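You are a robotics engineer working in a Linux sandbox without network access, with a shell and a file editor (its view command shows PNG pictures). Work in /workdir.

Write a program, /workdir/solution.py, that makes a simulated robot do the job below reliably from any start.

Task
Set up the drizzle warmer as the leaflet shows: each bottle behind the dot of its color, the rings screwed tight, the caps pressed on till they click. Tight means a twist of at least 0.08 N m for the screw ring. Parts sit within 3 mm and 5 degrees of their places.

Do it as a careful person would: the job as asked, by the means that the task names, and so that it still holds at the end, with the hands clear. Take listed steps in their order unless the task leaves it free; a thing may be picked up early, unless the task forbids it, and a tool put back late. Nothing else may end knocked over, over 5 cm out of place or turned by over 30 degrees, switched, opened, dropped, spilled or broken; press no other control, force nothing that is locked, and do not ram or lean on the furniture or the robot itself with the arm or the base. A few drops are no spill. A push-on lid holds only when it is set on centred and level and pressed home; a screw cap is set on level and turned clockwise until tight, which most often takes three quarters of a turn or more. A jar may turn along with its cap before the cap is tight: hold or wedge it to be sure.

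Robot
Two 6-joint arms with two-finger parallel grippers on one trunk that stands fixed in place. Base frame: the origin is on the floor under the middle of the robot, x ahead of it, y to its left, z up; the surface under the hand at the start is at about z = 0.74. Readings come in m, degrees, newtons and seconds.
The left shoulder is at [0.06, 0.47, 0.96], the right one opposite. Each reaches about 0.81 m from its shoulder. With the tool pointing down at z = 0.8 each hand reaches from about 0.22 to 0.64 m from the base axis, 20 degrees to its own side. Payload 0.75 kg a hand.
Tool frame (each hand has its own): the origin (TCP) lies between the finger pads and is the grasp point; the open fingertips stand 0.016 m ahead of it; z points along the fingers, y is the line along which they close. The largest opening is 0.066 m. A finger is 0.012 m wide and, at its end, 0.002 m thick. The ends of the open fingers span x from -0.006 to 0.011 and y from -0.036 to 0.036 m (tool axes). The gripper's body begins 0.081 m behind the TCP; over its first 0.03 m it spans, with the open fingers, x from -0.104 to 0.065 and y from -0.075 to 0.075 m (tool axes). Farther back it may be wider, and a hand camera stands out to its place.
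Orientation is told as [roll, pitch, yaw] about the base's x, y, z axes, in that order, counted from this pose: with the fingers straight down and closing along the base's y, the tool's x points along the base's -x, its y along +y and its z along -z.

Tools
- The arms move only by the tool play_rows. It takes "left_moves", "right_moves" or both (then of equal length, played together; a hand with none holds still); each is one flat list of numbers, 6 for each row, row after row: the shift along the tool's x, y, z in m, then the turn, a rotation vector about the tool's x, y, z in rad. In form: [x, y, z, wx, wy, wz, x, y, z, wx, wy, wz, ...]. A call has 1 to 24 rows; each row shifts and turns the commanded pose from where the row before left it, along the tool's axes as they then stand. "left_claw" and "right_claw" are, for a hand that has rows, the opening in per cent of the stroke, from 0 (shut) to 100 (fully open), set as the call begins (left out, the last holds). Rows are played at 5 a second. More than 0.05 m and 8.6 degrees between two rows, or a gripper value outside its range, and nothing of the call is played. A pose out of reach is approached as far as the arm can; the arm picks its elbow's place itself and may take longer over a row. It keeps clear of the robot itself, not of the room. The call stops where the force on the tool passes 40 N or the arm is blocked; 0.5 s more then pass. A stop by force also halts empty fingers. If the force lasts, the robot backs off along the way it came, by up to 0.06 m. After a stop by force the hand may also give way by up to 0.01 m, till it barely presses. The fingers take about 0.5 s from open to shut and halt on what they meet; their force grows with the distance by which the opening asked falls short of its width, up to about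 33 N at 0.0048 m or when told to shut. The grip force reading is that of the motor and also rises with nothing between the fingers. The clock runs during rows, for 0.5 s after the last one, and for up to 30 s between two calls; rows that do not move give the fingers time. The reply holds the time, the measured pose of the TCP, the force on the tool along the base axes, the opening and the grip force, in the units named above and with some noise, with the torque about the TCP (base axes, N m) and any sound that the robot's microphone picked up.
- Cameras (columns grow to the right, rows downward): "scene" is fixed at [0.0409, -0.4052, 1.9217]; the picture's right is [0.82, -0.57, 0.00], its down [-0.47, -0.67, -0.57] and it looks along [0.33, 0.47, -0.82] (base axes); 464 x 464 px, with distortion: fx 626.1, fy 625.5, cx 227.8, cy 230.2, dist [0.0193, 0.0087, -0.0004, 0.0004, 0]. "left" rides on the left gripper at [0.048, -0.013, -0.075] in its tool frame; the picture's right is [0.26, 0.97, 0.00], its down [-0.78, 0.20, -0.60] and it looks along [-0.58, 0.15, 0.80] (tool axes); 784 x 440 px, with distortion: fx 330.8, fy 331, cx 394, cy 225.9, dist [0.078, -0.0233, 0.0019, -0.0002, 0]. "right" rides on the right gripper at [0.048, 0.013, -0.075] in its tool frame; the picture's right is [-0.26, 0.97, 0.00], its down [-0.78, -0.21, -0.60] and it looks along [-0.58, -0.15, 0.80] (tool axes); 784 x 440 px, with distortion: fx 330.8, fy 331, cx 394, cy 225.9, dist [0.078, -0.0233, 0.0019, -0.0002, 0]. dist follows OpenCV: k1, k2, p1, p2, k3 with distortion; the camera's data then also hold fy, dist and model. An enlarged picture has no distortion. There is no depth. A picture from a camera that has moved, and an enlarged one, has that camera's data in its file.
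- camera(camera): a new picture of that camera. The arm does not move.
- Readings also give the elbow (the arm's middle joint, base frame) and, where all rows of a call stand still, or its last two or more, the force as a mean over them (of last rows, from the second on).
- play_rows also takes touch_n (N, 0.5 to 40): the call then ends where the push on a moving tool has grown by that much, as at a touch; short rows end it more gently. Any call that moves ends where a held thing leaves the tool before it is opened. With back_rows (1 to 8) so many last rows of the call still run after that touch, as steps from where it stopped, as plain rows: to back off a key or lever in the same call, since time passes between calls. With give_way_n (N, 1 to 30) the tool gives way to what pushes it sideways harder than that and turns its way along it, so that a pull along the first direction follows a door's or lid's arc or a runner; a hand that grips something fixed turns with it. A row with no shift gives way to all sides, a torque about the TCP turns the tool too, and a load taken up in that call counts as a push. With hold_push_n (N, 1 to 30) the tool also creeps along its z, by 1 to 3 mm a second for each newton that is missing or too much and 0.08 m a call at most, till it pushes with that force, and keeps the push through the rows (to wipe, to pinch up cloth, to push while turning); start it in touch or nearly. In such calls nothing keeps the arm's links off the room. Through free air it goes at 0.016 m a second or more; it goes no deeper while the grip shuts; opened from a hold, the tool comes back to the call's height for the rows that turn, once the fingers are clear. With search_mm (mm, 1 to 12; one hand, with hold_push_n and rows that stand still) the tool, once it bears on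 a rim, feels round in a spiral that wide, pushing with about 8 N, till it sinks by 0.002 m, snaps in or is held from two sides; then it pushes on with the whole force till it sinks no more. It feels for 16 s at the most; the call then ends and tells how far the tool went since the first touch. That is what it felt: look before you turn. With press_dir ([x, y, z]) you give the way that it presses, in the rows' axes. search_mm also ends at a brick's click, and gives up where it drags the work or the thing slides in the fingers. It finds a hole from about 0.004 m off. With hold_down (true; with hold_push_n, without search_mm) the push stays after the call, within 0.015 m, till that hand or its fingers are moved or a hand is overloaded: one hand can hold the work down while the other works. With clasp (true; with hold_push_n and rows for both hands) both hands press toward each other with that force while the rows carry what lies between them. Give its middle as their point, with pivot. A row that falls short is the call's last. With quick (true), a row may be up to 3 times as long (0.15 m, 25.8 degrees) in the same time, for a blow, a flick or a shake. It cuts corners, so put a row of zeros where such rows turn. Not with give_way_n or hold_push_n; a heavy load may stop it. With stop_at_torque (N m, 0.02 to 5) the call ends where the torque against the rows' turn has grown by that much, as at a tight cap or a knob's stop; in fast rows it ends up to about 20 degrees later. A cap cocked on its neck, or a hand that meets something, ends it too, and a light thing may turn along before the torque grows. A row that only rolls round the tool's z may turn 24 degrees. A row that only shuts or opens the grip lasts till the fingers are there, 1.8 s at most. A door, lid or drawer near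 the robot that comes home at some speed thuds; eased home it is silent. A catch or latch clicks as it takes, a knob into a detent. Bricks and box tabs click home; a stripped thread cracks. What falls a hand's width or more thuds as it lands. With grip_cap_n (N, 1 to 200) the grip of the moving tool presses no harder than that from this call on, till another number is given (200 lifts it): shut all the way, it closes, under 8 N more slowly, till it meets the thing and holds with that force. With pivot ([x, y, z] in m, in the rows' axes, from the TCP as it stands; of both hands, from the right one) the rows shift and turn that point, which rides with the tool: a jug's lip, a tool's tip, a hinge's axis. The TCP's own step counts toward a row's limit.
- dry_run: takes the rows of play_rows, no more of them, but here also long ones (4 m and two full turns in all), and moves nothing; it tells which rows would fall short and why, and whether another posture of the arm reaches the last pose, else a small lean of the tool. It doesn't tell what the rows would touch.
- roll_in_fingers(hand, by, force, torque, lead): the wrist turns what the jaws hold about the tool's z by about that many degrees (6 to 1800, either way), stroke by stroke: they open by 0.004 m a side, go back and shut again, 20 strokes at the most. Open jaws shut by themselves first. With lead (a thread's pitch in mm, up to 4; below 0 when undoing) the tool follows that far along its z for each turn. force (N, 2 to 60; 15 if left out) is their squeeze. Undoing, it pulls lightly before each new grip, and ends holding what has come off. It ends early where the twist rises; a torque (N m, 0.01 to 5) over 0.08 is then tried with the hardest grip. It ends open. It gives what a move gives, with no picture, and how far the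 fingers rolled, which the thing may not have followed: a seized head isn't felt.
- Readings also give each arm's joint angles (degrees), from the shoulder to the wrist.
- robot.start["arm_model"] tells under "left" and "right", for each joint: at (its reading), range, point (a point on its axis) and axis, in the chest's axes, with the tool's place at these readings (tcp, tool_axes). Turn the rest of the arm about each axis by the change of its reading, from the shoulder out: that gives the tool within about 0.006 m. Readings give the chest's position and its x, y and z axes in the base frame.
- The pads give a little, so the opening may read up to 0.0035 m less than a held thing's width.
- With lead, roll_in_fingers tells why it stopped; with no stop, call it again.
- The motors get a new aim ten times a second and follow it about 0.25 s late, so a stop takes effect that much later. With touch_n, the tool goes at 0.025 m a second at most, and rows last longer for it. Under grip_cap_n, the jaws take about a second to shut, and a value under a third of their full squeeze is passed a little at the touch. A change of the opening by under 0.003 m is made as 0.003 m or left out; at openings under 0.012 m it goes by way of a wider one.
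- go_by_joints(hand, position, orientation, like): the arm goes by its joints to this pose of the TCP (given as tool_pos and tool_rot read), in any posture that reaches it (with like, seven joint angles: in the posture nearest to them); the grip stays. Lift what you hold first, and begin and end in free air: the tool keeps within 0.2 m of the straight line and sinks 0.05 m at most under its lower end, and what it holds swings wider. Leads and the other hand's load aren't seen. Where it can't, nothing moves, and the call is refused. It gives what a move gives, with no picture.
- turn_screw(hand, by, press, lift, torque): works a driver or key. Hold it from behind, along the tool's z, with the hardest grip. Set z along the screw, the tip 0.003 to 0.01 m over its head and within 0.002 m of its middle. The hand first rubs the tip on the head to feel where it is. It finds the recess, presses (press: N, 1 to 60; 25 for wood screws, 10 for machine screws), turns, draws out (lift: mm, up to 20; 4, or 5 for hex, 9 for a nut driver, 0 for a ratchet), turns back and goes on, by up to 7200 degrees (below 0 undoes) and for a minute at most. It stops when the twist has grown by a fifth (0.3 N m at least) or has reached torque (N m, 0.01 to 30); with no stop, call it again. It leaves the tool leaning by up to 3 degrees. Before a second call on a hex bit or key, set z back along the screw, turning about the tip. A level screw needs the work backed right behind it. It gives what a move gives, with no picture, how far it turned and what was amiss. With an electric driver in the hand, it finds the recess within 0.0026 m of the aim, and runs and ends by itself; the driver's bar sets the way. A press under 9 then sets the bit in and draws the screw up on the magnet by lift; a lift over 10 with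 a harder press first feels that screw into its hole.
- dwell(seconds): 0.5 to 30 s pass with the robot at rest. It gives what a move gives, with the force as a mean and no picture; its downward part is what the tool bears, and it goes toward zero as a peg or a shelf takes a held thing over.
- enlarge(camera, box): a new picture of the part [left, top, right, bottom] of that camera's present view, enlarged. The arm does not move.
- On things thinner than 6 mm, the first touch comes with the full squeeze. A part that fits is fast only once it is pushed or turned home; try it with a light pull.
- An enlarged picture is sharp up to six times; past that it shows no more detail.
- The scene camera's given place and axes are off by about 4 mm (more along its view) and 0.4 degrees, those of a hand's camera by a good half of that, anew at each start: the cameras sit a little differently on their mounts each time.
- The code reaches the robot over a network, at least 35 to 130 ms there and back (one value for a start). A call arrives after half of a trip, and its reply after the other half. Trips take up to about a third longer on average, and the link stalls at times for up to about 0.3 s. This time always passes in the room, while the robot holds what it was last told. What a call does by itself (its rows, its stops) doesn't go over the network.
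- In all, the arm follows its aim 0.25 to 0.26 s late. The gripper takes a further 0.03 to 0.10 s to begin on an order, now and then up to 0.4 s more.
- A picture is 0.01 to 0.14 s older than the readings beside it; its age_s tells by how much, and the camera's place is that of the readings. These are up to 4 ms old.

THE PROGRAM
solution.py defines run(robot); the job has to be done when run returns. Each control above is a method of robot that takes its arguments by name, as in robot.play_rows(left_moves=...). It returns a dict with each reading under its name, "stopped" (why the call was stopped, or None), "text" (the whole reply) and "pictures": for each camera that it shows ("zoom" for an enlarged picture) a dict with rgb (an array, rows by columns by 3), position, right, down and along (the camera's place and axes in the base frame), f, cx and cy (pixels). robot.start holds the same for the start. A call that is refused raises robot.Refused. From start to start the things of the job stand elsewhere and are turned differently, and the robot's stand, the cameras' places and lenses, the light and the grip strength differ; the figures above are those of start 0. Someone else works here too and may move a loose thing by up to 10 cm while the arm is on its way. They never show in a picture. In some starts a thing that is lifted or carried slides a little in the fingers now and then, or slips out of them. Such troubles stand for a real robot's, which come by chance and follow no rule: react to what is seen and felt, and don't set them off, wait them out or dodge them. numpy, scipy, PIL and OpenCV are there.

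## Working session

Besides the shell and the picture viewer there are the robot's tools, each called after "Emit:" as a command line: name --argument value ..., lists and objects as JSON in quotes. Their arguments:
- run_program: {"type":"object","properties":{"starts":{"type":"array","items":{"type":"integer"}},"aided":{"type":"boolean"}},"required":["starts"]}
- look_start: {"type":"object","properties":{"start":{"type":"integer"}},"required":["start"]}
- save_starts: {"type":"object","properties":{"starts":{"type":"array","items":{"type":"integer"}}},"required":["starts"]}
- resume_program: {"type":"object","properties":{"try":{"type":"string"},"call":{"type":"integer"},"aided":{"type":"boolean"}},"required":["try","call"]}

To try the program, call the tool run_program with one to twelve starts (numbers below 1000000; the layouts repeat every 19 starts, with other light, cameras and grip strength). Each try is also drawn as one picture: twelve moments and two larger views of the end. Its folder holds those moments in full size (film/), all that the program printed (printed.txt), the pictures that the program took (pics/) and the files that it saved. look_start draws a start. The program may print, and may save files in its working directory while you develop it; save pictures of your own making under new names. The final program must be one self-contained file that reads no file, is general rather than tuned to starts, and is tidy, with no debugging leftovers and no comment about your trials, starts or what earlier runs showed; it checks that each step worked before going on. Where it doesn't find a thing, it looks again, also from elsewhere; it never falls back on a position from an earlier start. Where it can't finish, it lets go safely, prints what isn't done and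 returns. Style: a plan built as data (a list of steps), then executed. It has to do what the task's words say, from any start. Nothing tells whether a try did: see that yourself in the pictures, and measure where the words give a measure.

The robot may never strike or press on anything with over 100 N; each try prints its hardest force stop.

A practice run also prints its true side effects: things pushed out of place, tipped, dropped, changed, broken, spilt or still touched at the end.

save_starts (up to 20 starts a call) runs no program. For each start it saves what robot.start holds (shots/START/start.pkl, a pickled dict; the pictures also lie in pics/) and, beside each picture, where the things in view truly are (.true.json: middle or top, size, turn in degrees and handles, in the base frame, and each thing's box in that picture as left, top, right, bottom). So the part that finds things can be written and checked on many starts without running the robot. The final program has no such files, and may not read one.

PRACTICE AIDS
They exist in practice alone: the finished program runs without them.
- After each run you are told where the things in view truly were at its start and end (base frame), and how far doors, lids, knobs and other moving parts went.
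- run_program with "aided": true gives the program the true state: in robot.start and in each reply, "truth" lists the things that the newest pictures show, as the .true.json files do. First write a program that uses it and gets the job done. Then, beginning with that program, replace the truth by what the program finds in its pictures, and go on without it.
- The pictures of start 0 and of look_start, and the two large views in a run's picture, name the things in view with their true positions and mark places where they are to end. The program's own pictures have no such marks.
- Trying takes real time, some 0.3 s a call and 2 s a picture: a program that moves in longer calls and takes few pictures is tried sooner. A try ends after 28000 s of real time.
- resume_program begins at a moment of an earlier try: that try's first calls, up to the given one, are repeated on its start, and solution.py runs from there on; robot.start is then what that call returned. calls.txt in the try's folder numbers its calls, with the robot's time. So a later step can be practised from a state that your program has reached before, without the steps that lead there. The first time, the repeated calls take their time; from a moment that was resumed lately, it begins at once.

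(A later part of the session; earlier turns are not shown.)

```bash
cd /workdir && cat src/26_shape.py src/27_parts.py
```

```text
# ---------------------------------------------------------------------------------------------
# Shapes, and fitting their outlines to pictures
# ---------------------------------------------------------------------------------------------

# How the colour changes across an edge, going outward; ANY takes every change.
ANY, LIGHT_IN, DARK_IN, PURPLE_IN, RED_IN = range(5)
CUES = unit(np.array([[0, 0, 0], [-1, -1, -1], [1, 1, 1], [-1, 2, -1], [-2, 1, 1.0]])).astype(np.float32)
BINS = 16
AROUND = (np.arange(97) + 0.5) * 2 * np.pi / 96
MARCH = np.cumsum(0.6 * MM * 1.13 ** np.arange(28))


class Loft:
    """A stack of circles (z, radius) or rounded boxes (z, half x, half y, radius), given in mm.

    `rims` and `limbs` name the levels and the side bands whose edges show, each with its cue.
    """

    def __init__(self, levels, at=(0, 0), hollow=False, rims=None, limbs=None):
        rows = [row if len(row) == 4 else (row[0], row[1], row[1], row[1]) for row in levels]
        self.levels, self.at = np.array(rows, float) * MM, np.array([*at, 0.0]) * MM
        self.hollow, self.rims, self.limbs = hollow, rims or {}, limbs or {}

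    def rim(self, level, angles):
        """Points of a level whose outward directions have these angles."""
        z, half_x, half_y, radius = self.levels[level]
        out = np.c_[np.cos(angles), np.sin(angles), np.zeros(len(angles))]
        return self.at + np.sign(out) * [half_x - radius, half_y - radius, 0] + out * radius + Z * z, out

    def surface(self, spacing):
        """Points all over the side walls."""
        z = self.levels[:, 0]
        heights = np.unique(np.r_[z, np.arange(z[0], z[-1], 2 * spacing)])
        rims = np.array([self.evenly(level, spacing, self.levels[:, 1:3].max(0).sum() * 4)[0] for level in range(len(z))])
        return np.array([[np.interp(heights, z, column) for column in line.T] for line in rims.transpose(1, 0, 2)]
                        ).transpose(0, 2, 1).reshape(-1, 3)

    def evenly(self, level, spacing, length=None):
        """Evenly spaced points round a level, and their outward directions."""
        points, out = self.rim(level, AROUND)
        way = np.r_[0, np.cumsum(np.linalg.norm(np.diff(points, axis=0), axis=1))]
        stops = np.linspace(0, way[-1], max(12, int((length or way[-1]) / spacing)), endpoint=False)
        points, out = (np.stack([np.interp(stops, way, c) for c in a.T], 1) for a in (points, out))
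        return points, unit(out)

    def contains(self, points, slack):
        """Whether points lie more than `slack` inside the side walls."""
        local, z = points - self.at, self.levels[:, 0]
        half_x, half_y, radius = (np.interp(local[..., 2], z, self.levels[:, k]) for k in (1, 2, 3))
        dx, dy = abs(local[..., 0]) - half_x + radius, abs(local[..., 1]) - half_y + radius
        gap = np.hypot(np.maximum(dx, 0), np.maximum(dy, 0)) + np.minimum(np.maximum(dx, dy), 0) - radius
        return (gap < -slack) & (local[..., 2] > z[0] + slack) & (local[..., 2] < z[-1] - slack)

    def edges(self, eye, spacing):
        """Samples of the edges seen from `eye`, as (points, tangents, outward directions, cue)."""
        for level, cue in self.rims.items():
            points, out = self.evenly(level, spacing)
            yield points, np.cross(Z, out), out, cue
        for band, cue in self.limbs.items():
            (low, out), (high, _) = self.rim(band, AROUND), self.rim(band + 1, AROUND)
            facing = (np.cross(np.cross(Z, out), high - low) * (eye - low)).sum(1)
            for k in np.nonzero(facing[:-1] * facing[1:] < 0)[0]:
                share = facing[k] / (facing[k] - facing[k + 1])
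                angle = AROUND[k:k + 1] + share * (AROUND[1] - AROUND[0])
                (start, normal), (end, _) = self.rim(band, angle), self.rim(band + 1, angle)
                yield (*line_samples(start[0], end[0], normal[0], spacing), cue)


def line_samples(start, end, outward, spacing):
    count = max(2, int(norm(end - start) / spacing))
    points = start + (np.arange(count)[:, None] + 0.5) / count * (end - start)
    return points, np.tile(unit(end - start), (count, 1)), np.tile(outward, (count, 1))


class Shape:
    """A solid made of lofts, less the hollow ones."""

    def __init__(self, *lofts):
        self.lofts = lofts
        solid = [loft for loft in lofts if not loft.hollow]
        self.height = max(loft.levels[:, 0].max() for loft in solid)
        self.half = np.max([loft.levels[:, 1:3].max(0) + abs(loft.at[:2]) for loft in solid], axis=0)
        self.radius = max(norm(self.half - solid[0].levels[0, 3]) + solid[0].levels[0, 3], self.half.max())
        self.surface = np.vstack([loft.surface(2.5 * MM) for loft in solid])

    def contains(self, points, slack=0.15 * MM):
        inside = np.any([loft.contains(points, slack) for loft in self.lofts if not loft.hollow], axis=0)
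        for loft in self.lofts:
            if loft.hollow:
                inside &= ~loft.contains(points, -slack)
        return inside

    def hides(self, points, eye, slack=0.15 * MM):
        """Whether the solid stands between points and the eye (both in its own frame)."""
        ways = unit(eye - points)
        reach = norm([self.radius, self.height / 2])
        first = np.maximum(((Z * self.height / 2 - points) * ways).sum(1) - reach, 0)
        steps = np.r_[MARCH, np.linspace(0, 2 * reach, 30)[1:]]
        return self.contains(points[:, None] + ways[:, None] * (first[:, None] + steps)[..., None], slack).any(1)

    def edges(self, eye, spacing):
        return [edge for loft in self.lofts for edge in loft.edges(eye, spacing)]


class Outline:
    """The samples of a posed shape's edges that one view shows."""

    def __init__(self, shape, pose, view, others=(), pixels=6.0):
        eye = apply(inverse(pose), view.eye)
        edges = shape.edges(eye, max(pixels / view.scale(pose[:3, 3]), shape.radius / 45))
        points, tangents, outward = (np.vstack([edge[k] for edge in edges]) for k in range(3))
        cues = np.concatenate([np.full(len(edge[0]), edge[3]) for edge in edges])
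        facing = ~shape.hides(points, eye)
        points = apply(pose, points)
        spots = view.project(points)
        along = unit(view.project(points + 1e-4 * tangents @ pose[:3, :3].T) - spots)
        normals = np.c_[-along[:, 1], along[:, 0]]
        out = ((view.project(points + 1e-4 * outward @ pose[:3, :3].T) - spots) * normals).sum(1)
        shown = facing & view.shows(points, 4)
        if shape is not FINGERTIPS:
            shown &= ~view.behind_fingers(points)
        for other, place in others:
            if shown.any():
                shown[shown] = ~other.hides(apply(inverse(place), points[shown]),
                                            apply(inverse(place), view.eye), -0.7 * MM)
        self.view, self.share = view, shown.sum() / max(facing.sum(), 1)
        self.points, self.spots, self.cues = points[shown], spots[shown], cues[shown]
        self.normals = (normals * np.where(out < 0, -1, 1)[:, None])[shown]

    def slopes(self, origin, freedom):
        """Pixel motion of every sample for each column of `freedom` (twists about `origin`)."""
        moves = freedom[:3].T[:, None] + np.cross(freedom[3:].T[:, None], self.points - origin)
        return (self.view.project(self.points + 0.01 * moves) - self.spots).transpose(1, 2, 0) / 0.01

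    def nearest_edges(self, reach=4):
        """Distance along each normal to the best edge near the sample, and that edge's clearness."""
        steps = np.arange(-reach - 3, reach + 3.1, 0.5)
        along = self.normals[:, ::-1] * [-1, 1]
        grid = (self.spots[:, None] + steps[:, None] * self.normals[:, None]).astype(np.float32)
        colours = self.view.rgb.astype(np.float32)
        lines = np.mean([cv2.remap(colours, grid + (k * along[:, None]).astype(np.float32), None,
                                   cv2.INTER_LINEAR, borderMode=cv2.BORDER_REPLICATE)
                         for k in (-2, -1, 0, 1, 2)], axis=0)
        change = 2 * ndimage.gaussian_filter1d(lines, 1.6, axis=1, order=1) / (lines.mean(1, keepdims=True) + 20)
        strength = np.where((self.cues == ANY)[:, None], np.linalg.norm(change, axis=2),
                            np.einsum("nkc,nc->nk", change, CUES[self.cues]))
        before, here, after = strength[:, :-2], strength[:, 1:-1], strength[:, 2:]
        peaks = np.where((here >= before) & (here > after), clearness(here, self.view), 0)
        best = (peaks * np.exp(-0.5 * (steps[1:-1] / (0.6 * reach)) ** 2)).argmax(1)
        a, b, c, clear = (values[np.arange(len(best)), best] for values in (before, here, after, peaks))
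        return steps[1:-1][best] + 0.25 * np.clip((c - a) / np.maximum(2 * b - a - c, 1e-6), -1, 1), clear


def clearness(strength, view):
    """Maps an edge's contrast per pixel to 0..1."""
    power = np.maximum(strength, 0) ** 2
    return power / (power + view.faint ** 2)


def edge_maps(view, cue, shrink, slack):
    """For every direction, how clearly an edge of this cue lies within `slack` of each pixel."""
    if (cue, shrink) not in view.cache:
        small = cv2.resize(view.rgb, None, fx=1 / shrink, fy=1 / shrink, interpolation=cv2.INTER_AREA)
        smooth = np.log(cv2.GaussianBlur(small.astype(np.float32), (0, 0), 0.9) + 20)
        dx, dy = (cv2.Sobel(smooth, cv2.CV_32F, i, 1 - i, scale=0.125) for i in (1, 0))
        if cue == ANY:
            xx, xy, yy = (dx * dx).sum(2), (dx * dy).sum(2), (dy * dy).sum(2)
            size, angle = np.sqrt(xx + yy), 0.5 * np.arctan2(2 * xy, xx - yy)
        else:
            size, angle = cv2.cartToPolar(dx @ CUES[cue], dy @ CUES[cue])
        clear = 255 * clearness(size, view) * (0.4 + 0.6 * size / (cv2.dilate(size, np.ones((3, 3))) + 1e-6))
        agree = [np.cos(angle - k * np.float32(2 * np.pi / BINS)) for k in range(BINS)]
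        view.cache[cue, shrink] = [(clear * np.square(np.square(a * a * (a > 0) if cue else a * a))).astype(np.uint8)
                                   for a in agree]
    if not slack:
        return np.array(view.cache[cue, shrink])
    box = (2 * slack + 1,) * 2
    return np.array([cv2.blur(cv2.dilate(m, np.ones(box)), box) for m in view.cache[cue, shrink]])


def search(outlines, origin, freedom):
    """Coarse to fine: the mix of the freedoms that lays most samples on edges."""
    random = np.random.default_rng(0)
    outlines = [o for o in outlines if len(o.points)]
    slopes = [o.slopes(origin, freedom) for o in outlines]
    sway = np.sqrt(np.vstack([(s ** 2).sum(1) for s in slopes]).mean(0))
    trials = 1.3 * random.normal(size=(3000, len(sway)))
    blur = max(norm(sway) / 7, 1.0)
    for _ in range(5):
        score, count = -0.006 * (trials ** 2).sum(1), sum(min(len(o.points), 160) for o in outlines)
        for outline, slope in zip(outlines, slopes):
            some = np.linspace(0, len(slope) - 1, min(len(slope), 160)).astype(int)
            shrink = 2 if outline.view.focal[0] > 600 or blur > 3 else 1
            bins = np.round(np.arctan2(*outline.normals[some].T[::-1]) * BINS / (2 * np.pi)).astype(int) % BINS
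            spots = (outline.spots[some, :, None] + slope[some] @ trials.T + 0.5) / shrink
            for cue in set(outline.cues[some]):
                maps = edge_maps(outline.view, cue, shrink, int(blur / shrink))
                own = outline.cues[some] == cue
                u, v = (np.clip(spots[own, k], 0, maps.shape[2 - k] - 1).astype(int) for k in (0, 1))
                score += maps[bins[own, None], v, u].sum(0) / (255.0 * count)
        best = trials[np.argsort(-score)[:60]]
        jitter = np.minimum(0.8 * blur / np.maximum(sway, 1e-6), 0.4)
        trials = np.vstack([best, np.repeat(best, 24, 0) + jitter * random.normal(size=(1440, len(sway)))])
        blur = max(blur * 0.55, 0.7)
    return best[0]


class Fit:
    """A shape fitted to views, starting from `pose` and free along the 1-sigma twists in `freedom`.

    `support` is the share of the shown outline that lies on edges, `share` how much of it shows.
    """

    def __init__(self, shape, pose, views, freedom, others=(), coarse=True):
        self.pose, self.support, self.share = pose, 0.0, 0.0
        origin, state = pose[:3, 3], np.zeros(freedom.shape[1])
        for reach in ([None] if coarse else []) + [4, 3, 2, 2]:
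            self.outlines = [o for o in (Outline(shape, self.pose, v, others) for v in views) if len(o.points)]
            if sum(len(o.points) for o in self.outlines) < 12:
                self.support = 0.0
                return
            if reach is None:
                state = search(self.outlines, origin, freedom)
            else:
                state = self.refined(state, freedom, reach)
            self.pose = nudged(pose, freedom @ state)
        self.share = max(o.share for o in self.outlines)

    def refined(self, state, freedom, reach):
        slope = np.vstack([np.einsum("nak,na->nk", o.slopes(self.pose[:3, 3], freedom), o.normals)
                           for o in self.outlines])
        gap, clear = np.hstack([o.nearest_edges(reach) for o in self.outlines])
        near = np.concatenate([np.full(len(o.points), np.hypot(0.7, 0.1 * MM * o.view.scale(self.pose[:3, 3])))
                               for o in self.outlines])
        change = np.zeros(len(state))
        for _ in range(4):
            agree = clear / (1 + ((gap - slope @ change) / near) ** 2) ** 2
            weight = agree / near ** 2 * min(1, 60 / len(gap))
            normal = slope.T @ (slope * weight[:, None]) + np.eye(len(state))
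            change = np.linalg.solve(normal, slope.T @ (weight * gap) - state)
        self.support = float((clear / (1 + ((gap - slope @ change) / (1.5 * near)) ** 4)).mean())
        self.covariance = freedom @ np.linalg.inv(normal) @ freedom.T
        return state + change


def freedoms(shift=(0, 0, 0), spin=(0, 0, 0), axes=np.eye(3), lever=(0, 0, 0)):
    """Twists along and about `axes` (mm, degrees); `lever` leads from the turns' centre to the origin."""
    shifts = [np.r_[axis * size * MM, 0, 0, 0] for axis, size in zip(axes.T, shift) if size]
    spins = [np.r_[np.cross(axis, lever), axis] * size * DEG for axis, size in zip(axes.T, spin) if size]
    return np.array(shifts + spins).T


# ---------------------------------------------------------------------------------------------
# The kit and the gripper. Every part's origin is the middle of its foot. The warmer's origin lies
# under the middle of its well, its x axis runs along the well and its dots are on the -y side.
# ---------------------------------------------------------------------------------------------

SLOT_X = (-84, -28, 28, 84)
DOT_Y, DOT_RADIUS = -46, 9.4
PROBE_HOLE = (135, 0)

WARMER = Shape(
    Loft([(0, 152, 56, 8), (50, 152, 56, 8)], at=(0, -12), rims={1: LIGHT_IN}),
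    Loft([(16, 115.8, 25.8, 1.5), (50, 115.8, 25.8, 1.5)], hollow=True, rims={1: DARK_IN}),
    Loft([(20, 2.6, 2.6, 1.6), (50, 2.6, 2.6, 1.6)], at=PROBE_HOLE, hollow=True, rims={1: DARK_IN}),
    *[Loft([(49.9, DOT_RADIUS), (50, DOT_RADIUS)], at=(x, DOT_Y), rims={1: DARK_IN}) for x in SLOT_X])
LINER = Shape(
    Loft([(0, 114.8, 24.8, 5.5), (45.2, 114.8, 24.8, 5.5)], rims={1: PURPLE_IN}),
    Loft([(2, 112.6, 22.6, 4), (46, 112.6, 22.6, 4)], hollow=True))
COVER = Shape(
    Loft([(0, 119, 29, 1), (13, 119, 29, 1)], rims={1: PURPLE_IN}),
    Loft([(0, 116, 26, 1), (9, 116, 26, 1)], hollow=True),
    *[Loft([(9, 18.8, 18.8, 7), (13, 18.8, 18.8, 7)], at=(x, 0), hollow=True, rims={0: ANY, 1: ANY}) for x in SLOT_X])
BOTTLE = Shape(
    Loft([(0, 18, 18, 6.5), (78, 18, 18, 6.5), (86, 12.5, 12.5, 4.5)], rims={0: ANY, 1: ANY}, limbs={0: ANY}),
    Loft([(86, 11.5), (93, 11.5), (94, 12.2), (100.5, 12.2), (102, 11.4)], rims={4: ANY}),
    Loft([(102, 7.9), (107.8, 7.9), (110, 6.5)], rims={2: ANY}, limbs={0: ANY}),
    Loft([(110, 5), (110.05, 5)], rims={1: DARK_IN}))
NOZZLE = Shape(
    Loft([(0, 12), (2, 12)], rims={1: ANY}),
    Loft([(2, 9.5), (13, 9.5), (24, 6.05)], rims={0: ANY, 2: ANY}, limbs={0: ANY, 1: ANY}),
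    Loft([(24, 4), (31.3, 4), (33, 2.8)], rims={2: ANY}, limbs={0: ANY}),
    Loft([(30, 1.3), (33, 1.3)], hollow=True, rims={1: DARK_IN}))
RING = Shape(
    Loft([(0, 16.4), (13, 16.4), (14, 15.6)], rims={0: ANY, 1: PURPLE_IN}, limbs={0: ANY}),
    Loft([(0, 13), (11.3, 13), (11.4, 10.3), (14, 10.3)], hollow=True, rims={3: ANY}))
CAP = Shape(
    Loft([(0, 7), (9.4, 7), (16, 7), (18, 6.3), (19, 5.4)], rims={0: ANY, 1: ANY, 3: ANY, 4: ANY}, limbs={0: ANY, 1: ANY}),
    Loft([(0, 4.3), (9, 4.3)], hollow=True, rims={0: DARK_IN}))
PROBE = Shape(
    Loft([(66, 4), (68.3, 14.4), (79.3, 14.4), (80.5, 13)], rims={1: ANY, 2: ANY, 3: ANY}, limbs={1: ANY}),
    Loft([(0, 0.5), (3, 2), (66, 2)], limbs={0: ANY, 1: ANY}))
STAND = Shape(
    Loft([(0, 25, 25, 1), (42, 25, 25, 1)], rims={1: ANY}),
    Loft([(10, 2.6), (42, 2.6)], hollow=True, rims={1: DARK_IN}))

FINGERTIP = np.array([4.3, 0, 16.4]) * MM
PITCH_STEP = 7.5
ALL_ROUND = np.arange(0, 360, 7.5)


class Grip:
    """Where the fingers take a part (mm, degrees): their tips `height` above its foot, where it is
    `width` wide. The tool may face `facings` in the part's frame, pitch about its closing line by
    up to `pitch`, and leans across that line by `lean`. A `makeshift` serves only to move the part.
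    """

    def __init__(self, height, width, pitch, facings=ALL_ROUND, lean=0, cost=0.0, makeshift=False):
        self.height, self.width, self.lean = height * MM, width * MM, lean * DEG
        self.pitches = np.arange(-(pitch // PITCH_STEP), pitch // PITCH_STEP + 1) * PITCH_STEP
        self.facings, self.cost, self.makeshift = facings, cost, makeshift


class Hold:
    """A grip at one facing and pitch; `tool` is the tool's pose in the part's frame."""

    def __init__(self, grip, facing, pitch):
        self.grip, self.facing, self.pitch = grip, facing * DEG, pitch * DEG
        axes = turn(Z * self.facing) @ turn(X * grip.lean) @ turn(-Y * self.pitch) @ DOWN
        tips = Z * (grip.height + (2 + 4 * abs(np.sin(self.pitch))) * MM) + axes[:, 2] * 2 * MM
        self.tool = frame(tips - axes @ FINGERTIP, axes)


class Kind:
    """A sort of part.

    period: the turn about its axis after which it looks the same (0 if round);
    sure: the support from which a sighting needs no closer look;
    rests: the ways it can lie on the table, as (lean of its axis, height of its origin);
    tint: how its colour differs from the table's; marks: points on it (mm) that help to calibrate.
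    Holds that differ only by the part's symmetry form a family; neighbours differ by a pitch step.
    """

    def __init__(self, name, shape, count, period, sure, rests, grips=(), tint=None, marks=()):
        self.name, self.shape, self.count, self.period, self.sure = name, shape, count, period * DEG, sure
        self.tint, self.marks = tint, np.array(marks) * MM
        self.rests = [frame((-np.sin(lean * DEG) * shape.height / 2, 0, lift * MM), turn(Y * lean * DEG))
                      for lean, lift in rests]
        self.holds, members = [], {}
        for grip in grips:
            for facing, pitch in itertools.product(grip.facings, grip.pitches):
                members.setdefault((grip, facing % period if period else 0, pitch), []).append(len(self.holds))
                self.holds.append(Hold(grip, facing, pitch))
        self.tools = np.array([hold.tool for hold in self.holds])
        self.widths, self.leans = np.array([(hold.grip.width, hold.grip.lean) for hold in self.holds]).reshape(-1, 2).T
        self.families = np.array(list(members.values()))
        order = {family: index for index, family in enumerate(members)}
        self.neighbours = np.array([[order.get((grip, facing, pitch + step * PITCH_STEP), index) for step in (0, -1, 1)]
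                                    for (grip, facing, pitch), index in order.items()])


UPRIGHT, ALONG, ACROSS = (0, 0), (0, 180), (90, 270)
PURPLE, RED = unit(np.array([[1, -6, 5], [9, -5, -4.0]]))
KINDS = {kind.name: kind for kind in (
    Kind("warmer", WARMER, 1, 360, 0.4, [UPRIGHT], marks=[(x, y, 50) for x in (-100, 100) for y in (-46, 26)]),
    Kind("cover", COVER, 1, 180, 0.55, [UPRIGHT], [Grip(3, 58, 45, ALONG), Grip(5, 18.4, 38, ACROSS, cost=2)],
         PURPLE, [(-84, 0, 12), (84, 0, 12)]),
    Kind("liner", LINER, 1, 180, 0.3, [UPRIGHT],
         [Grip(37, 50, 45, ALONG)] + [Grip(35, 49, 30, ALONG, lean, cost=5) for lean in (-14, 14)]),
    Kind("stand", STAND, 1, 90, 0.6, [UPRIGHT]),
    Kind("bottle", BOTTLE, 4, 90, 0.44, [UPRIGHT, (90, 18)], [Grip(90, 24.4, 143, ALL_ROUND[::2])], marks=[(0, 0, 85)]),
    Kind("ring", RING, 4, 0, 0.55, [UPRIGHT, (90, 16.4), (180, 14)],
         [Grip(4, 32.8, 180), Grip(7, 32.8, 53, cost=2, makeshift=True)], PURPLE, [(0, 0, 11)]),
    Kind("cap", CAP, 4, 0, 0.7, [UPRIGHT, (90, 7), (180, 19)],
         [Grip(5, 14, 180), Grip(7.5, 19, 0, lean=90, cost=2, makeshift=True)], RED),
    Kind("thermometer", PROBE, 1, 0, 0.6, [(79.3, 1.4)], [Grip(69, 28.8, 128)]),
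    Kind("nozzle", NOZZLE, 4, 0, 0.6, [UPRIGHT, (105, 12.1)],
         [Grip(5, 19, 158), Grip(24, 8, 53, cost=3, makeshift=True)]))}

# One finger in the tool frame (mm), with y counted outward from its tip.
FINGER_PIECES = [np.array([[-0.9, 0, 16.3], [9.4, 0, 16.5], [9.4, 2, 16.5], [-0.9, 2, 16.3],
                           [-24, 6.3, -48], [20.3, 5.4, -38], [20.3, 24.4, -38], [-24, 30, -48]]),
                 np.array([(x, y, z) for x, z in ((15, -37), (26, -45), (28, -51), (25, -57), (20, -71),
                                                  (-31, -71), (-30, -50)) for y in (6, 30)])]
FINGER_PLANES = [ConvexHull(piece * MM).equations for piece in FINGER_PIECES]
FINGER_EDGES = [([9.38, 0, 16.51], [-0.87, -0.16, 16.2], Z),
                ([-0.87, -0.16, 16.2], [-15.22, 3.78, -23.8], -X),
                ([9.19, 2.89, 14.56], [14.97, 14.44, -13.44], X)]


class Fingertips:
    """The edges that the open fingers show against the room."""
    radius = 0.04

    @staticmethod
    def edges(eye, spacing):
        return [(*line_samples(*((np.array([start, end]) * MM + Y * STROKE / 2) * [1, side, 1]), out, spacing), DARK_IN)
                for start, end, out in FINGER_EDGES for side in (1, -1)]

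    @staticmethod
    def hides(points, eye):
        return np.zeros(len(points), bool)


FINGERTIPS = Fingertips()
```

```bash
cd /workdir && cat src/30_arm.py src/50_terrain.py src/55_route.py
```

```text
# ---------------------------------------------------------------------------------------------
# One arm: calibrated pose, motion with friction compensation, gripper and camera
# ---------------------------------------------------------------------------------------------

STROKE = 0.066
ROW_SHIFT, ROW_TURN, MAX_ROWS = 0.048, 8.3 * DEG, 24
CAMERA_PLACE = np.array([0.048, -0.013, -0.075])
# Six joint offsets, four sags per unit of torque, then shift and turn of the camera and of the arm's foot.
ERROR_SPREAD = np.r_[[3 * DEG] * 6, np.array([0.02, 0.05, 0.1, 0.1]) * DEG,
                     [3 * MM] * 3, [0.3 * DEG] * 3, [2 * MM] * 3, [0.2 * DEG] * 3]
# A joint rests short of its aim by: a bias, a share of its load, and friction without and with load.
LAG_GUESS = np.array([[0, 0, 0.17, 0], [0, -0.11, 0.1, 0.08], [0, -0.09, 0.15, 0.06],
                      [0, 0, 0.1, 0], [0, 0, 0.15, 0], [0, 0, 0.15, 0]]) * DEG
LAG_SPREAD = np.array([0.1, 0.04, 0.1, 0.03]) * DEG
LAG_NOISE = 0.12 * DEG
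RUN_UP = np.array([0, 1.2, 1.2, 0, 1.2, 0]) * DEG


class Arm(Linkage):
    def __init__(self, robot, side):
        start, model = robot.start, robot.start["arm_model"][side]
        super().__init__(np.array(start["chest position"]).round(3) + model["point"][1])
        self.robot, self.side = robot, side
        mirror = 1 if side == "left" else -1
        self.signs = np.array([-mirror, 1, 1, -mirror, 1, -mirror])
        self.errors, self.finger_sights, self.table_tint = np.zeros(len(ERROR_SPREAD)), [], None
        self.load, self.parked = None, False
        self.read(start)
        self.aim = self.pose(self.q)
        picture = start["pictures"][side]
        axes = np.array([picture[k] for k in ("right", "down", "along")]).T
        self.mount = frame(CAMERA_PLACE * [1, mirror, 1], turn(rotvec(self.aim[:3, :3].T @ axes)))
        self.picture_size = np.array(picture["rgb"].shape[1::-1])
        self.lens = View(picture, self)
        self.lag_normal = np.tile(np.diag(LAG_SPREAD ** -2.0), (6, 1, 1))
        self.lag_moment = LAG_GUESS * LAG_SPREAD ** -2.0
        self.lag_fit, self.trim = LAG_GUESS.copy(), np.zeros(6)

    # -- state

    def read(self, reply):
        """Takes in a reply; the rounded joint and tool readings are merged into one posture."""
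        self.reply = reply
        q = np.delete(reply[f"{self.side}_joint angles"], 2) * self.signs * DEG
        axes = Rotation.from_euler("xyz", reply[f"{self.side}_tool_rot"], degrees=True).as_matrix()
        miss = difference(frame(reply[f"{self.side}_tool_pos"], axes @ DOWN), self.pose(q))
        weights = np.array([1 / (0.1 * MM)] * 3 + [1 / (0.1 * DEG)] * 3)
        slope = self.jacobian(q) * weights[:, None]
        self.q = q + np.linalg.solve(slope.T @ slope + np.eye(6) / (0.1 * DEG) ** 2, slope.T @ (miss * weights))
        self.opening = reply[f"{self.side}_width"]

    def joint_errors(self, q, errors):
        return errors[:6] + np.r_[0, errors[6:10], 0] * self.gravity(q)

    def stand(self, errors):
        return shifted(swung(np.eye(4), self.shoulder, errors[19:]), errors[16:19])

    def tool_pose(self, q, errors):
        return self.stand(errors) @ self.pose(q + self.joint_errors(q, errors))

    def camera_pose(self, q, errors):
        return self.tool_pose(q, errors) @ nudged(self.mount, errors[10:16])

    def sight_fingers(self, views):
        """Notes where the edges of the open fingers show; this pins the camera to the tool."""
        fits = [Fit(FINGERTIPS, v.tool, [v], freedoms((3, 3, 3), (0.2, 0.2, 0.2), v.tool[:3, :3])) for v in views]
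        places = np.array([apply(inverse(fit.pose), view.eye) for fit, view in zip(fits, views)])
        for fit, place in zip(fits, places):
            if fit.support > 0.6 and norm(place - np.median(places, axis=0)) < 0.6 * MM:
                outline = fit.outlines[0]
                gaps, clear = outline.nearest_edges(2)
                weights = (clear > 0.7) * (abs(gaps) < 0.8) / (0.2 * np.sqrt(len(gaps)))
                self.finger_sights.append((apply(inverse(fit.pose), outline.points),
                                           outline.normals * weights[:, None],
                                           outline.spots + gaps[:, None] * outline.normals))

    def fingertip_misses(self, errors):
        into_camera = inverse(nudged(self.mount, errors[10:16]))
        return np.concatenate([[0]] + [((self.lens.pixels(apply(into_camera, points)) - spots) * normals).sum(1)
                                       for points, normals, spots in self.finger_sights])

    @property
    def here(self):
        """The tool's true pose."""
        return self.tool_pose(self.q, self.errors)

    def readings_for(self, pose):
        q = self.joints(inverse(self.stand(self.errors)) @ pose)
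        return q - self.joint_errors(q, self.errors)

    # -- friction

    def lag_terms(self, q, ways):
        load = self.gravity(q)
        return np.c_[np.ones(6), load, ways, ways * abs(load)]

    def lag(self, q, ways):
        return (self.lag_terms(q, ways) * self.lag_fit).sum(1)

    def learn_lag(self, ways):
        terms, lag = self.lag_terms(self.q, ways), self.joints(self.aim) - self.q
        for j in np.nonzero((ways != 0) & (abs(lag - self.lag(self.q, ways)) < DEG))[0]:
            self.lag_normal[j] += np.outer(terms[j], terms[j]) / LAG_NOISE ** 2
            self.lag_moment[j] += terms[j] * lag[j] / LAG_NOISE ** 2
            self.lag_fit[j] = np.linalg.solve(self.lag_normal[j], self.lag_moment[j])

    # -- motion

    def take_reply(self, reply):
        """Takes in the reply to a move; returns False if the move was cut short."""
        self.read(reply)
        if reply["stopped"]:
            self.aim = self.pose(self.q)
        if self.load:
            self.load.follow(self)
        return not reply["stopped"]

    def play(self, aims, **options):
        """Sends the motors through these aims, one row each; returns False if the call was cut short."""
        rows, last = [], self.aim
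        for pose in aims:
            twist = difference(pose, last)
            parts = int(max(norm(twist[:3]) / ROW_SHIFT, norm(twist[3:]) / ROW_TURN)) + 1
            for _ in range(parts):
                rows.append(np.r_[twist[:3] @ last[:3, :3], twist[3:] @ last[:3, :3]] / parts)
                last = nudged(last, twist / parts)
        self.aim = last
        for part in np.array_split(np.array(rows).round(7), -(-len(rows) // MAX_ROWS)):
            if not self.take_reply(self.robot.play_rows(**{f"{self.side}_moves": part.ravel().tolist()}, **options)):
                return False
        return True

    def jump(self, q):
        """Goes to a posture by the joints; afterwards the motors' aim is known exactly."""
        aim = self.pose(q)
        angles = Rotation.from_matrix(aim[:3, :3] @ DOWN).as_euler("xyz", degrees=True)
        try:
            reply = self.robot.go_by_joints(hand=self.side, position=aim[:3, 3].tolist(), orientation=angles.tolist(),
                                            like=np.insert(q * self.signs / DEG, 2, 0).tolist())
        except self.robot.Refused:
            start = self.joints(self.aim)
            return self.play([self.pose(between) for between in
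                              np.linspace(start, q, int(abs(q - start).max() / (5 * DEG)) + 2)[1:]])
        self.aim = aim
        return self.take_reply(reply)

    def go(self, q):
        """Goes to a posture by the joints, leading each by what its friction holds back."""
        return self.jump(q + self.lag(q, np.sign(q - self.q) * (RUN_UP > 0)))

    def rest(self):
        """Aims the motors at where the arm is, so that it presses on nothing."""
        self.jump(self.q + self.lag(self.q, np.zeros(6)))

    def follow(self, path, **options):
        """Follows a list of joint readings, each joint led by what its friction holds back."""
        aims, ways, anchor = [], np.zeros(6), self.q.copy()
        travel = np.ptp(np.vstack([self.q, path]), axis=0)
        for q in path:
            moved = (abs(q - anchor) > 0.03 * DEG) & (travel > 0.1 * DEG)
            ways = np.where(moved, np.sign(q - anchor), ways)
            anchor = np.where(moved, q, anchor)
            aims.append(self.pose(q + self.lag(q, ways)))
        self.play(aims, **options)
        return ways

    def line(self, start, end, pace):
        """Joint readings along a straight move that starts and ends gently."""
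        twist = difference(end, start)
        rows = int(max(norm(twist[:3]) / pace, norm(twist[3:]) / (5.5 * DEG)) * 1.3) + 3
        return [self.readings_for(nudged(start, twist * s)) for s in eased(rows)]

    def through(self, poses, pace=6 * MM, **options):
        """Goes through some poses at an even, slow pace."""
        path = []
        for last, pose in zip([self.here, *poses], poses):
            twist = difference(pose, last)
            rows = int(max(norm(twist[:3]) / pace, norm(twist[3:]) / (2.5 * DEG))) + 1
            path += [self.readings_for(nudged(last, twist * (k + 1) / rows)) for k in range(rows)]
        self.follow(path, **options)

    def lift(self, height):
        self.move(self.within_reach(shifted(self.here, Z * height)))

    def move(self, pose, pace=0.03):
        before = self.q
        ways = self.follow(self.line(self.here, pose, pace))
        self.learn_lag(np.where(abs(self.q - before) > 2.5 * DEG, ways, 0))

    def slide(self, step, shares=(0.6, 0.9, 1.0), **options):
        """Shifts the motors' aim without turning it."""
        return self.play([shifted(self.aim, step * share) for share in shares], **options)

    def miss(self, pose, point):
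        """From where a point of the tool is to where `pose` puts it."""
        return apply(pose, point) - apply(self.here, point)

    def drop(self, pose, top):
        """Comes down from `top` in one brisk move, after a run-up that takes the slack out of the joints."""
        goal, start = self.readings_for(pose), self.readings_for(top)
        ways = np.where(self.readings_for(shifted(top, -10 * MM * Z)) < start, -1, 1) * (RUN_UP > 0)
        lead = self.lag(goal, ways) + self.trim
        for q in (start - ways * RUN_UP, start, goal):
            self.jump(q + lead)

    def settle(self, pose, top, point=np.zeros(3), tolerance=0.6 * MM):
        """Drops onto a pose in free air, trimming the joints until a point of the tool lands right."""
        self.trim = np.zeros(6)
        for gain in (0.9, 0.7, 0.5, 0.0):
            self.drop(pose, top)
            miss = norm(self.miss(pose, point))
            self.trim += gain * (self.readings_for(pose) - self.q) * (0.5 if miss < tolerance else 1)
            if miss < tolerance:
                break

    def lower(self, pose, point=np.zeros(3), press=4 * MM, stride=4 * MM):
        """Goes down to a pose, or until the aim is `press` farther than the tool; returns the height left."""
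        owed = 0.0
        while True:
            miss = self.miss(pose, point)
            if miss[2] > -0.4 * MM or owed > press:
                return -miss[2]
            step = min(stride, max(-miss[2], 1 * MM))
            if not self.slide(np.r_[np.clip(miss[:2], -MM, MM) * (owed < press / 2), -step], (0.5, 1.0)):
                return -self.miss(pose, point)[2]
            owed = max(owed + step - (self.miss(pose, point)[2] - miss[2]), 0)

    def grip(self, opening, force=200, rows=1):
        self.play([self.aim] * rows, grip_cap_n=force,
                  **{f"{self.side}_claw": float(np.clip(100 * opening / STROKE, 0, 100))})

    # -- camera

    def look(self, points=None, margin=0.0):
        """A picture, enlarged as far as it still shows these points with a margin round them."""
        if points is not None:
            local = apply(inverse(self.camera_pose(self.q, self.errors)), np.reshape(points, (-1, 3)))
            spots, border = self.lens.pixels(local), margin * self.lens.focal[0] / np.maximum(local[:, 2:], 0.05)
            low, high = (spots - border).min(0), (spots + border).max(0)
            half = self.picture_size / 2 * max(((high - low) / self.picture_size).max(), 1 / 5)
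            if half[0] < 0.4 * self.picture_size[0]:
                middle = np.clip((low + high) / 2, half, self.picture_size - half)
                box = np.r_[middle - half, middle + half].round().astype(int).tolist()
                return View(self.robot.enlarge(camera=self.side, box=box)["pictures"]["zoom"], self)
        return View(self.robot.camera(camera=self.side)["pictures"][self.side], self)


def eased(rows):
    """Shares of the way at the end of each row, slow over the first two and the last three rows."""
    index = np.arange(rows)
    speed = np.minimum(np.minimum((index + 1) / 2, ((rows - index) / 3) ** 1.5), 1)
    return np.cumsum(speed) / speed.sum()


# ---------------------------------------------------------------------------------------------
# Keeping clear of things
# ---------------------------------------------------------------------------------------------

AREA = Grid((0.16, -0.36), (0.8, 0.8), 1.25 * MM)
REACHES = np.array([0, 1, 2, 3, 5, 8, 12, 18, 26])
FAR = REACHES[-1] * AREA.cell


def lattice(*axes):
    return np.array(list(itertools.product(*axes))) * MM


FINGER_POINTS = np.vstack([
    lattice(np.linspace(np.interp(z, (-71, -48, 16.4), (-31, -24, -0.9)), np.interp(z, (-50, -37, 16.4), (28, 20, 9.4)), 4),
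            (np.interp(z, (-48, 16.4), (6, 0)), np.interp(z, (-48, 16.4), (29, 2))), [z])
    for z in (16.4, 13, 9, 4, -2, -9, -17, -26, -36, -47, -58, -70)])
PALM_POINTS = np.vstack([
    lattice((-31, -11, 9, 28), np.linspace(-80, 80, 9), (-72, -100)),
    lattice((28, 48, 68), (-25, -8, 8, 25), (-68, -95)),
    lattice(np.linspace(-120, -45, 5), (-35, -12, 12, 35), (-95, -145)),
    lattice((-35, 0, 35), (-35, 35), np.linspace(-120, -225, 5)),
    lattice((-40, 40), [0], np.linspace(-120, -225, 5))])
PALM_PAD, FOREARM_PAD, SWEEP_GAP = 1 * MM, 40 * MM, 16 * MM


def arm_points(arm, poses, opening, load=np.zeros((0, 3))):
    """Points on load, fingers, palm and forearm for every tool pose, and how thickly each is padded."""
    finger = FINGER_POINTS + Y * opening / 2
    hand = np.vstack([load, finger, finger * [1, -1, 1], PALM_POINTS])
    wrists, shares = arm.wrist(poses)[:, None], np.linspace(0, 1, 12)[:, None]
    forearm = wrists + shares * (arm.elbow(arm.joints(poses))[:, None] - wrists)
    pads = np.repeat([0, PALM_PAD, FOREARM_PAD], [len(load) + 2 * len(finger), len(PALM_POINTS), len(shares)])
    return np.hstack([hand @ poses[:, :3, :3].transpose(0, 2, 1) + poses[:, None, :3, 3], forearm]), pads


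class Terrain:
    """A map of how high things stand on the table (in mm), with a wall along its left side."""

    def __init__(self, clutter, things, wall):
        heights, self.wall = clutter.copy(), wall
        for thing in things:
            points = thing.points
            tops = np.ceil((points[:, 2] - TABLE) / MM)
            corners = np.rint((points[:, :2] - AREA.low) / AREA.cell * 8).astype(np.int32)
            own = np.zeros_like(heights)
            for top in np.arange(tops.max(), 0, -3)[::-1]:
                cv2.fillConvexPoly(own, cv2.convexHull(corners[tops > top - 3]), int(top), shift=3)
            heights = np.maximum(heights, own)
        layers = []
        for step in range(1, REACHES[-1] + 1):
            heights = cv2.dilate(heights, cv2.getStructuringElement(cv2.MORPH_CROSS if step % 3 else cv2.MORPH_RECT, (3, 3)))
            if step in REACHES:
                layers.append(heights)
        self.layers = np.stack(layers, -1)

    def gaps(self, points, wall_slack=0.0):
        """Distance from points to the nearest thing; beyond FAR only the height above things counts."""
        rows, columns = AREA.cells(points)
        gaps, tallest = self.wall + wall_slack - points[..., 1], self.layers[rows, columns, -1]
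        near = (tallest > 0) & (points[..., 2] < TABLE + tallest * MM + 2 * FAR)
        tops = self.layers[rows[near], columns[near]]
        above = np.maximum(points[near][:, 2:] - TABLE - tops * MM, 0)
        gaps[near] = np.minimum(gaps[near], np.where(tops > 0, np.hypot(REACHES[:-1] * AREA.cell, above), 1).min(1))
        return gaps

    def room(self, arm, poses, opening):
        """For every tool pose, the arm's least clearance; that of the palm counts only half."""
        points, pads = arm_points(arm, poses, opening)
        points[..., 2] -= np.maximum(pads - PALM_PAD, 0)
        floor = points[..., 2] - TABLE
        floor = np.where(pads > 0, floor, np.where(floor > 0.8 * MM, 1, 0))
        return ((np.minimum(self.gaps(points), floor) - np.minimum(pads, PALM_PAD)) * np.where(pads > 0, 0.55, 1)).min(1)

    def passable(self, arm, poses):
        """Whether the arm, as it is loaded, can sweep through these poses."""
        points, pads = arm_points(arm, poses, arm.opening, *([arm.load.points] if arm.load else []))
        points[..., 2] -= np.maximum(pads - PALM_PAD, 0)
        gaps = np.minimum(self.gaps(points, SWEEP_GAP), points[..., 2] - TABLE)
        return (gaps - np.minimum(pads, PALM_PAD)).min() > SWEEP_GAP


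# ---------------------------------------------------------------------------------------------
# Choosing grasps, and where to set a part down in between when no single grasp will do
# ---------------------------------------------------------------------------------------------

SLACK = 12 * MM
STEEPEST = 53 * DEG
HOP_COST = 4.0


def opening_for(width):
    return min(width + SLACK, STROKE)


def strain(arm, poses):
    """How awkward every tool pose is for the arm; infinite if it is out of reach."""
    q = arm.joints(poses) - arm.errors[:6]
    margins = np.minimum(q - JOINT_LOW, JOINT_HIGH - q)
    cost = (np.maximum(1 - margins / (25 * DEG), 0) ** 2).sum(1) * 2 + 0.15 * (q[:, [3, 5]] ** 2).sum(1)
    return np.where(margins.min(1) > 0, cost, np.inf)


def pose_costs(arm, poses, opening, terrain, rise):
    """What it costs to come straight down from `rise` onto every tool pose."""
    tilt = np.arccos(np.clip(-poses[:, 2, 2], -1, 1))
    raised = poses + frame(Z * rise) - np.eye(4)
    cost = np.maximum(strain(arm, poses), strain(arm, raised)) + (tilt / (35 * DEG)) ** 2
    fine = np.isfinite(cost)
    if fine.any():
        room = terrain.room(arm, poses[fine], opening)
        cost[fine] += np.where(room > 0, (np.maximum(9 * MM - room, 0) / (3.5 * MM)) ** 2, np.inf)
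    return cost


class Choices:
    """For a part at one pose: the best hold of every family for every arm, and what it costs."""

    def __init__(self, arms, kind, pose, terrain, rise):
        self.pose = pose
        tools = pose @ kind.tools
        level = (-tools[:, 2, 2] > np.cos(STEEPEST)) & (abs(tools[:, 2, 1]) < np.sin(abs(wrap(kind.leans, np.pi / 2)) + 5 * DEG))
        costs = np.full((len(arms), len(tools)), np.inf)
        for cost, arm in zip(costs, arms):
            for width in set(kind.widths[level]):
                some = level & (kind.widths == width)
                cost[some] = pose_costs(arm, tools[some], opening_for(width), terrain, rise)
        by_family = costs[:, kind.families]
        self.cost = by_family.min(2)
        self.hold = kind.families[np.arange(len(kind.families)), by_family.argmin(2)]


class Move:
    """One pick and put: `hold` takes the part; held as `final` is, it is to come to `target`.

    `station` is the pose in which it then comes to rest, or None if the target is its seat.
    """

    def __init__(self, thing, arm, hold, final, target, cost, station=None):
        self.thing, self.arm, self.hold, self.final = thing, arm, hold, final
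        self.target, self.cost, self.station = target, cost, station


def route(arms, thing, start, finish, stations=(), may_arrive=True):
    """The first move on the cheapest way from `start` to `finish` (Choices), by way of any stations.

    At a station a part may be let go leaning by one pitch step; it then rocks onto its foot.
    """
    kind = thing.kind
    holding, makeshift, pitch = np.array([(hold.grip.cost, hold.grip.makeshift, hold.pitch)
                                          for hold in (kind.holds[k] for k in kind.families[:, 0])]).T
    arrive = finish.cost + np.where(makeshift, np.inf, (pitch / (22 * DEG)) ** 2 + (pitch / (38 * DEG)) ** 6)
    ways = np.full((*arrive.shape, 1), np.inf)
    if stations:
        picks = np.array([station.cost for station in stations])
        puts = picks[..., kind.neighbours] + [0, 1.5, 1.5]
        for _ in range(3):
            ahead = (picks + holding + np.minimum(arrive, ways.min(2))).min((1, 2))
            ways = (puts + ahead[:, None, None, None] + HOP_COST).transpose(1, 2, 0, 3).reshape(*arrive.shape, -1)
    totals = start.cost + holding + np.array([arrive + (0 if may_arrive else np.inf), ways.min(2)])
    stops, a, family = np.unravel_index(totals.argmin(), totals.shape)
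    hold = kind.holds[start.hold[a, family]]
    if not stops:
        return Move(thing, arms[a], hold, kind.holds[finish.hold[a, family]], finish.pose, totals.min())
    index, step = divmod(ways[a, family].argmin(), 3)
    station = stations[index]
    put = kind.holds[station.hold[a, kind.neighbours[family, step]]]
    final = next(h for h in (kind.holds[k] for k in kind.families[family]) if h.facing == put.facing)
    return Move(thing, arms[a], hold, final, station.pose @ put.tool @ inverse(final.tool), totals.min(), station.pose)
```

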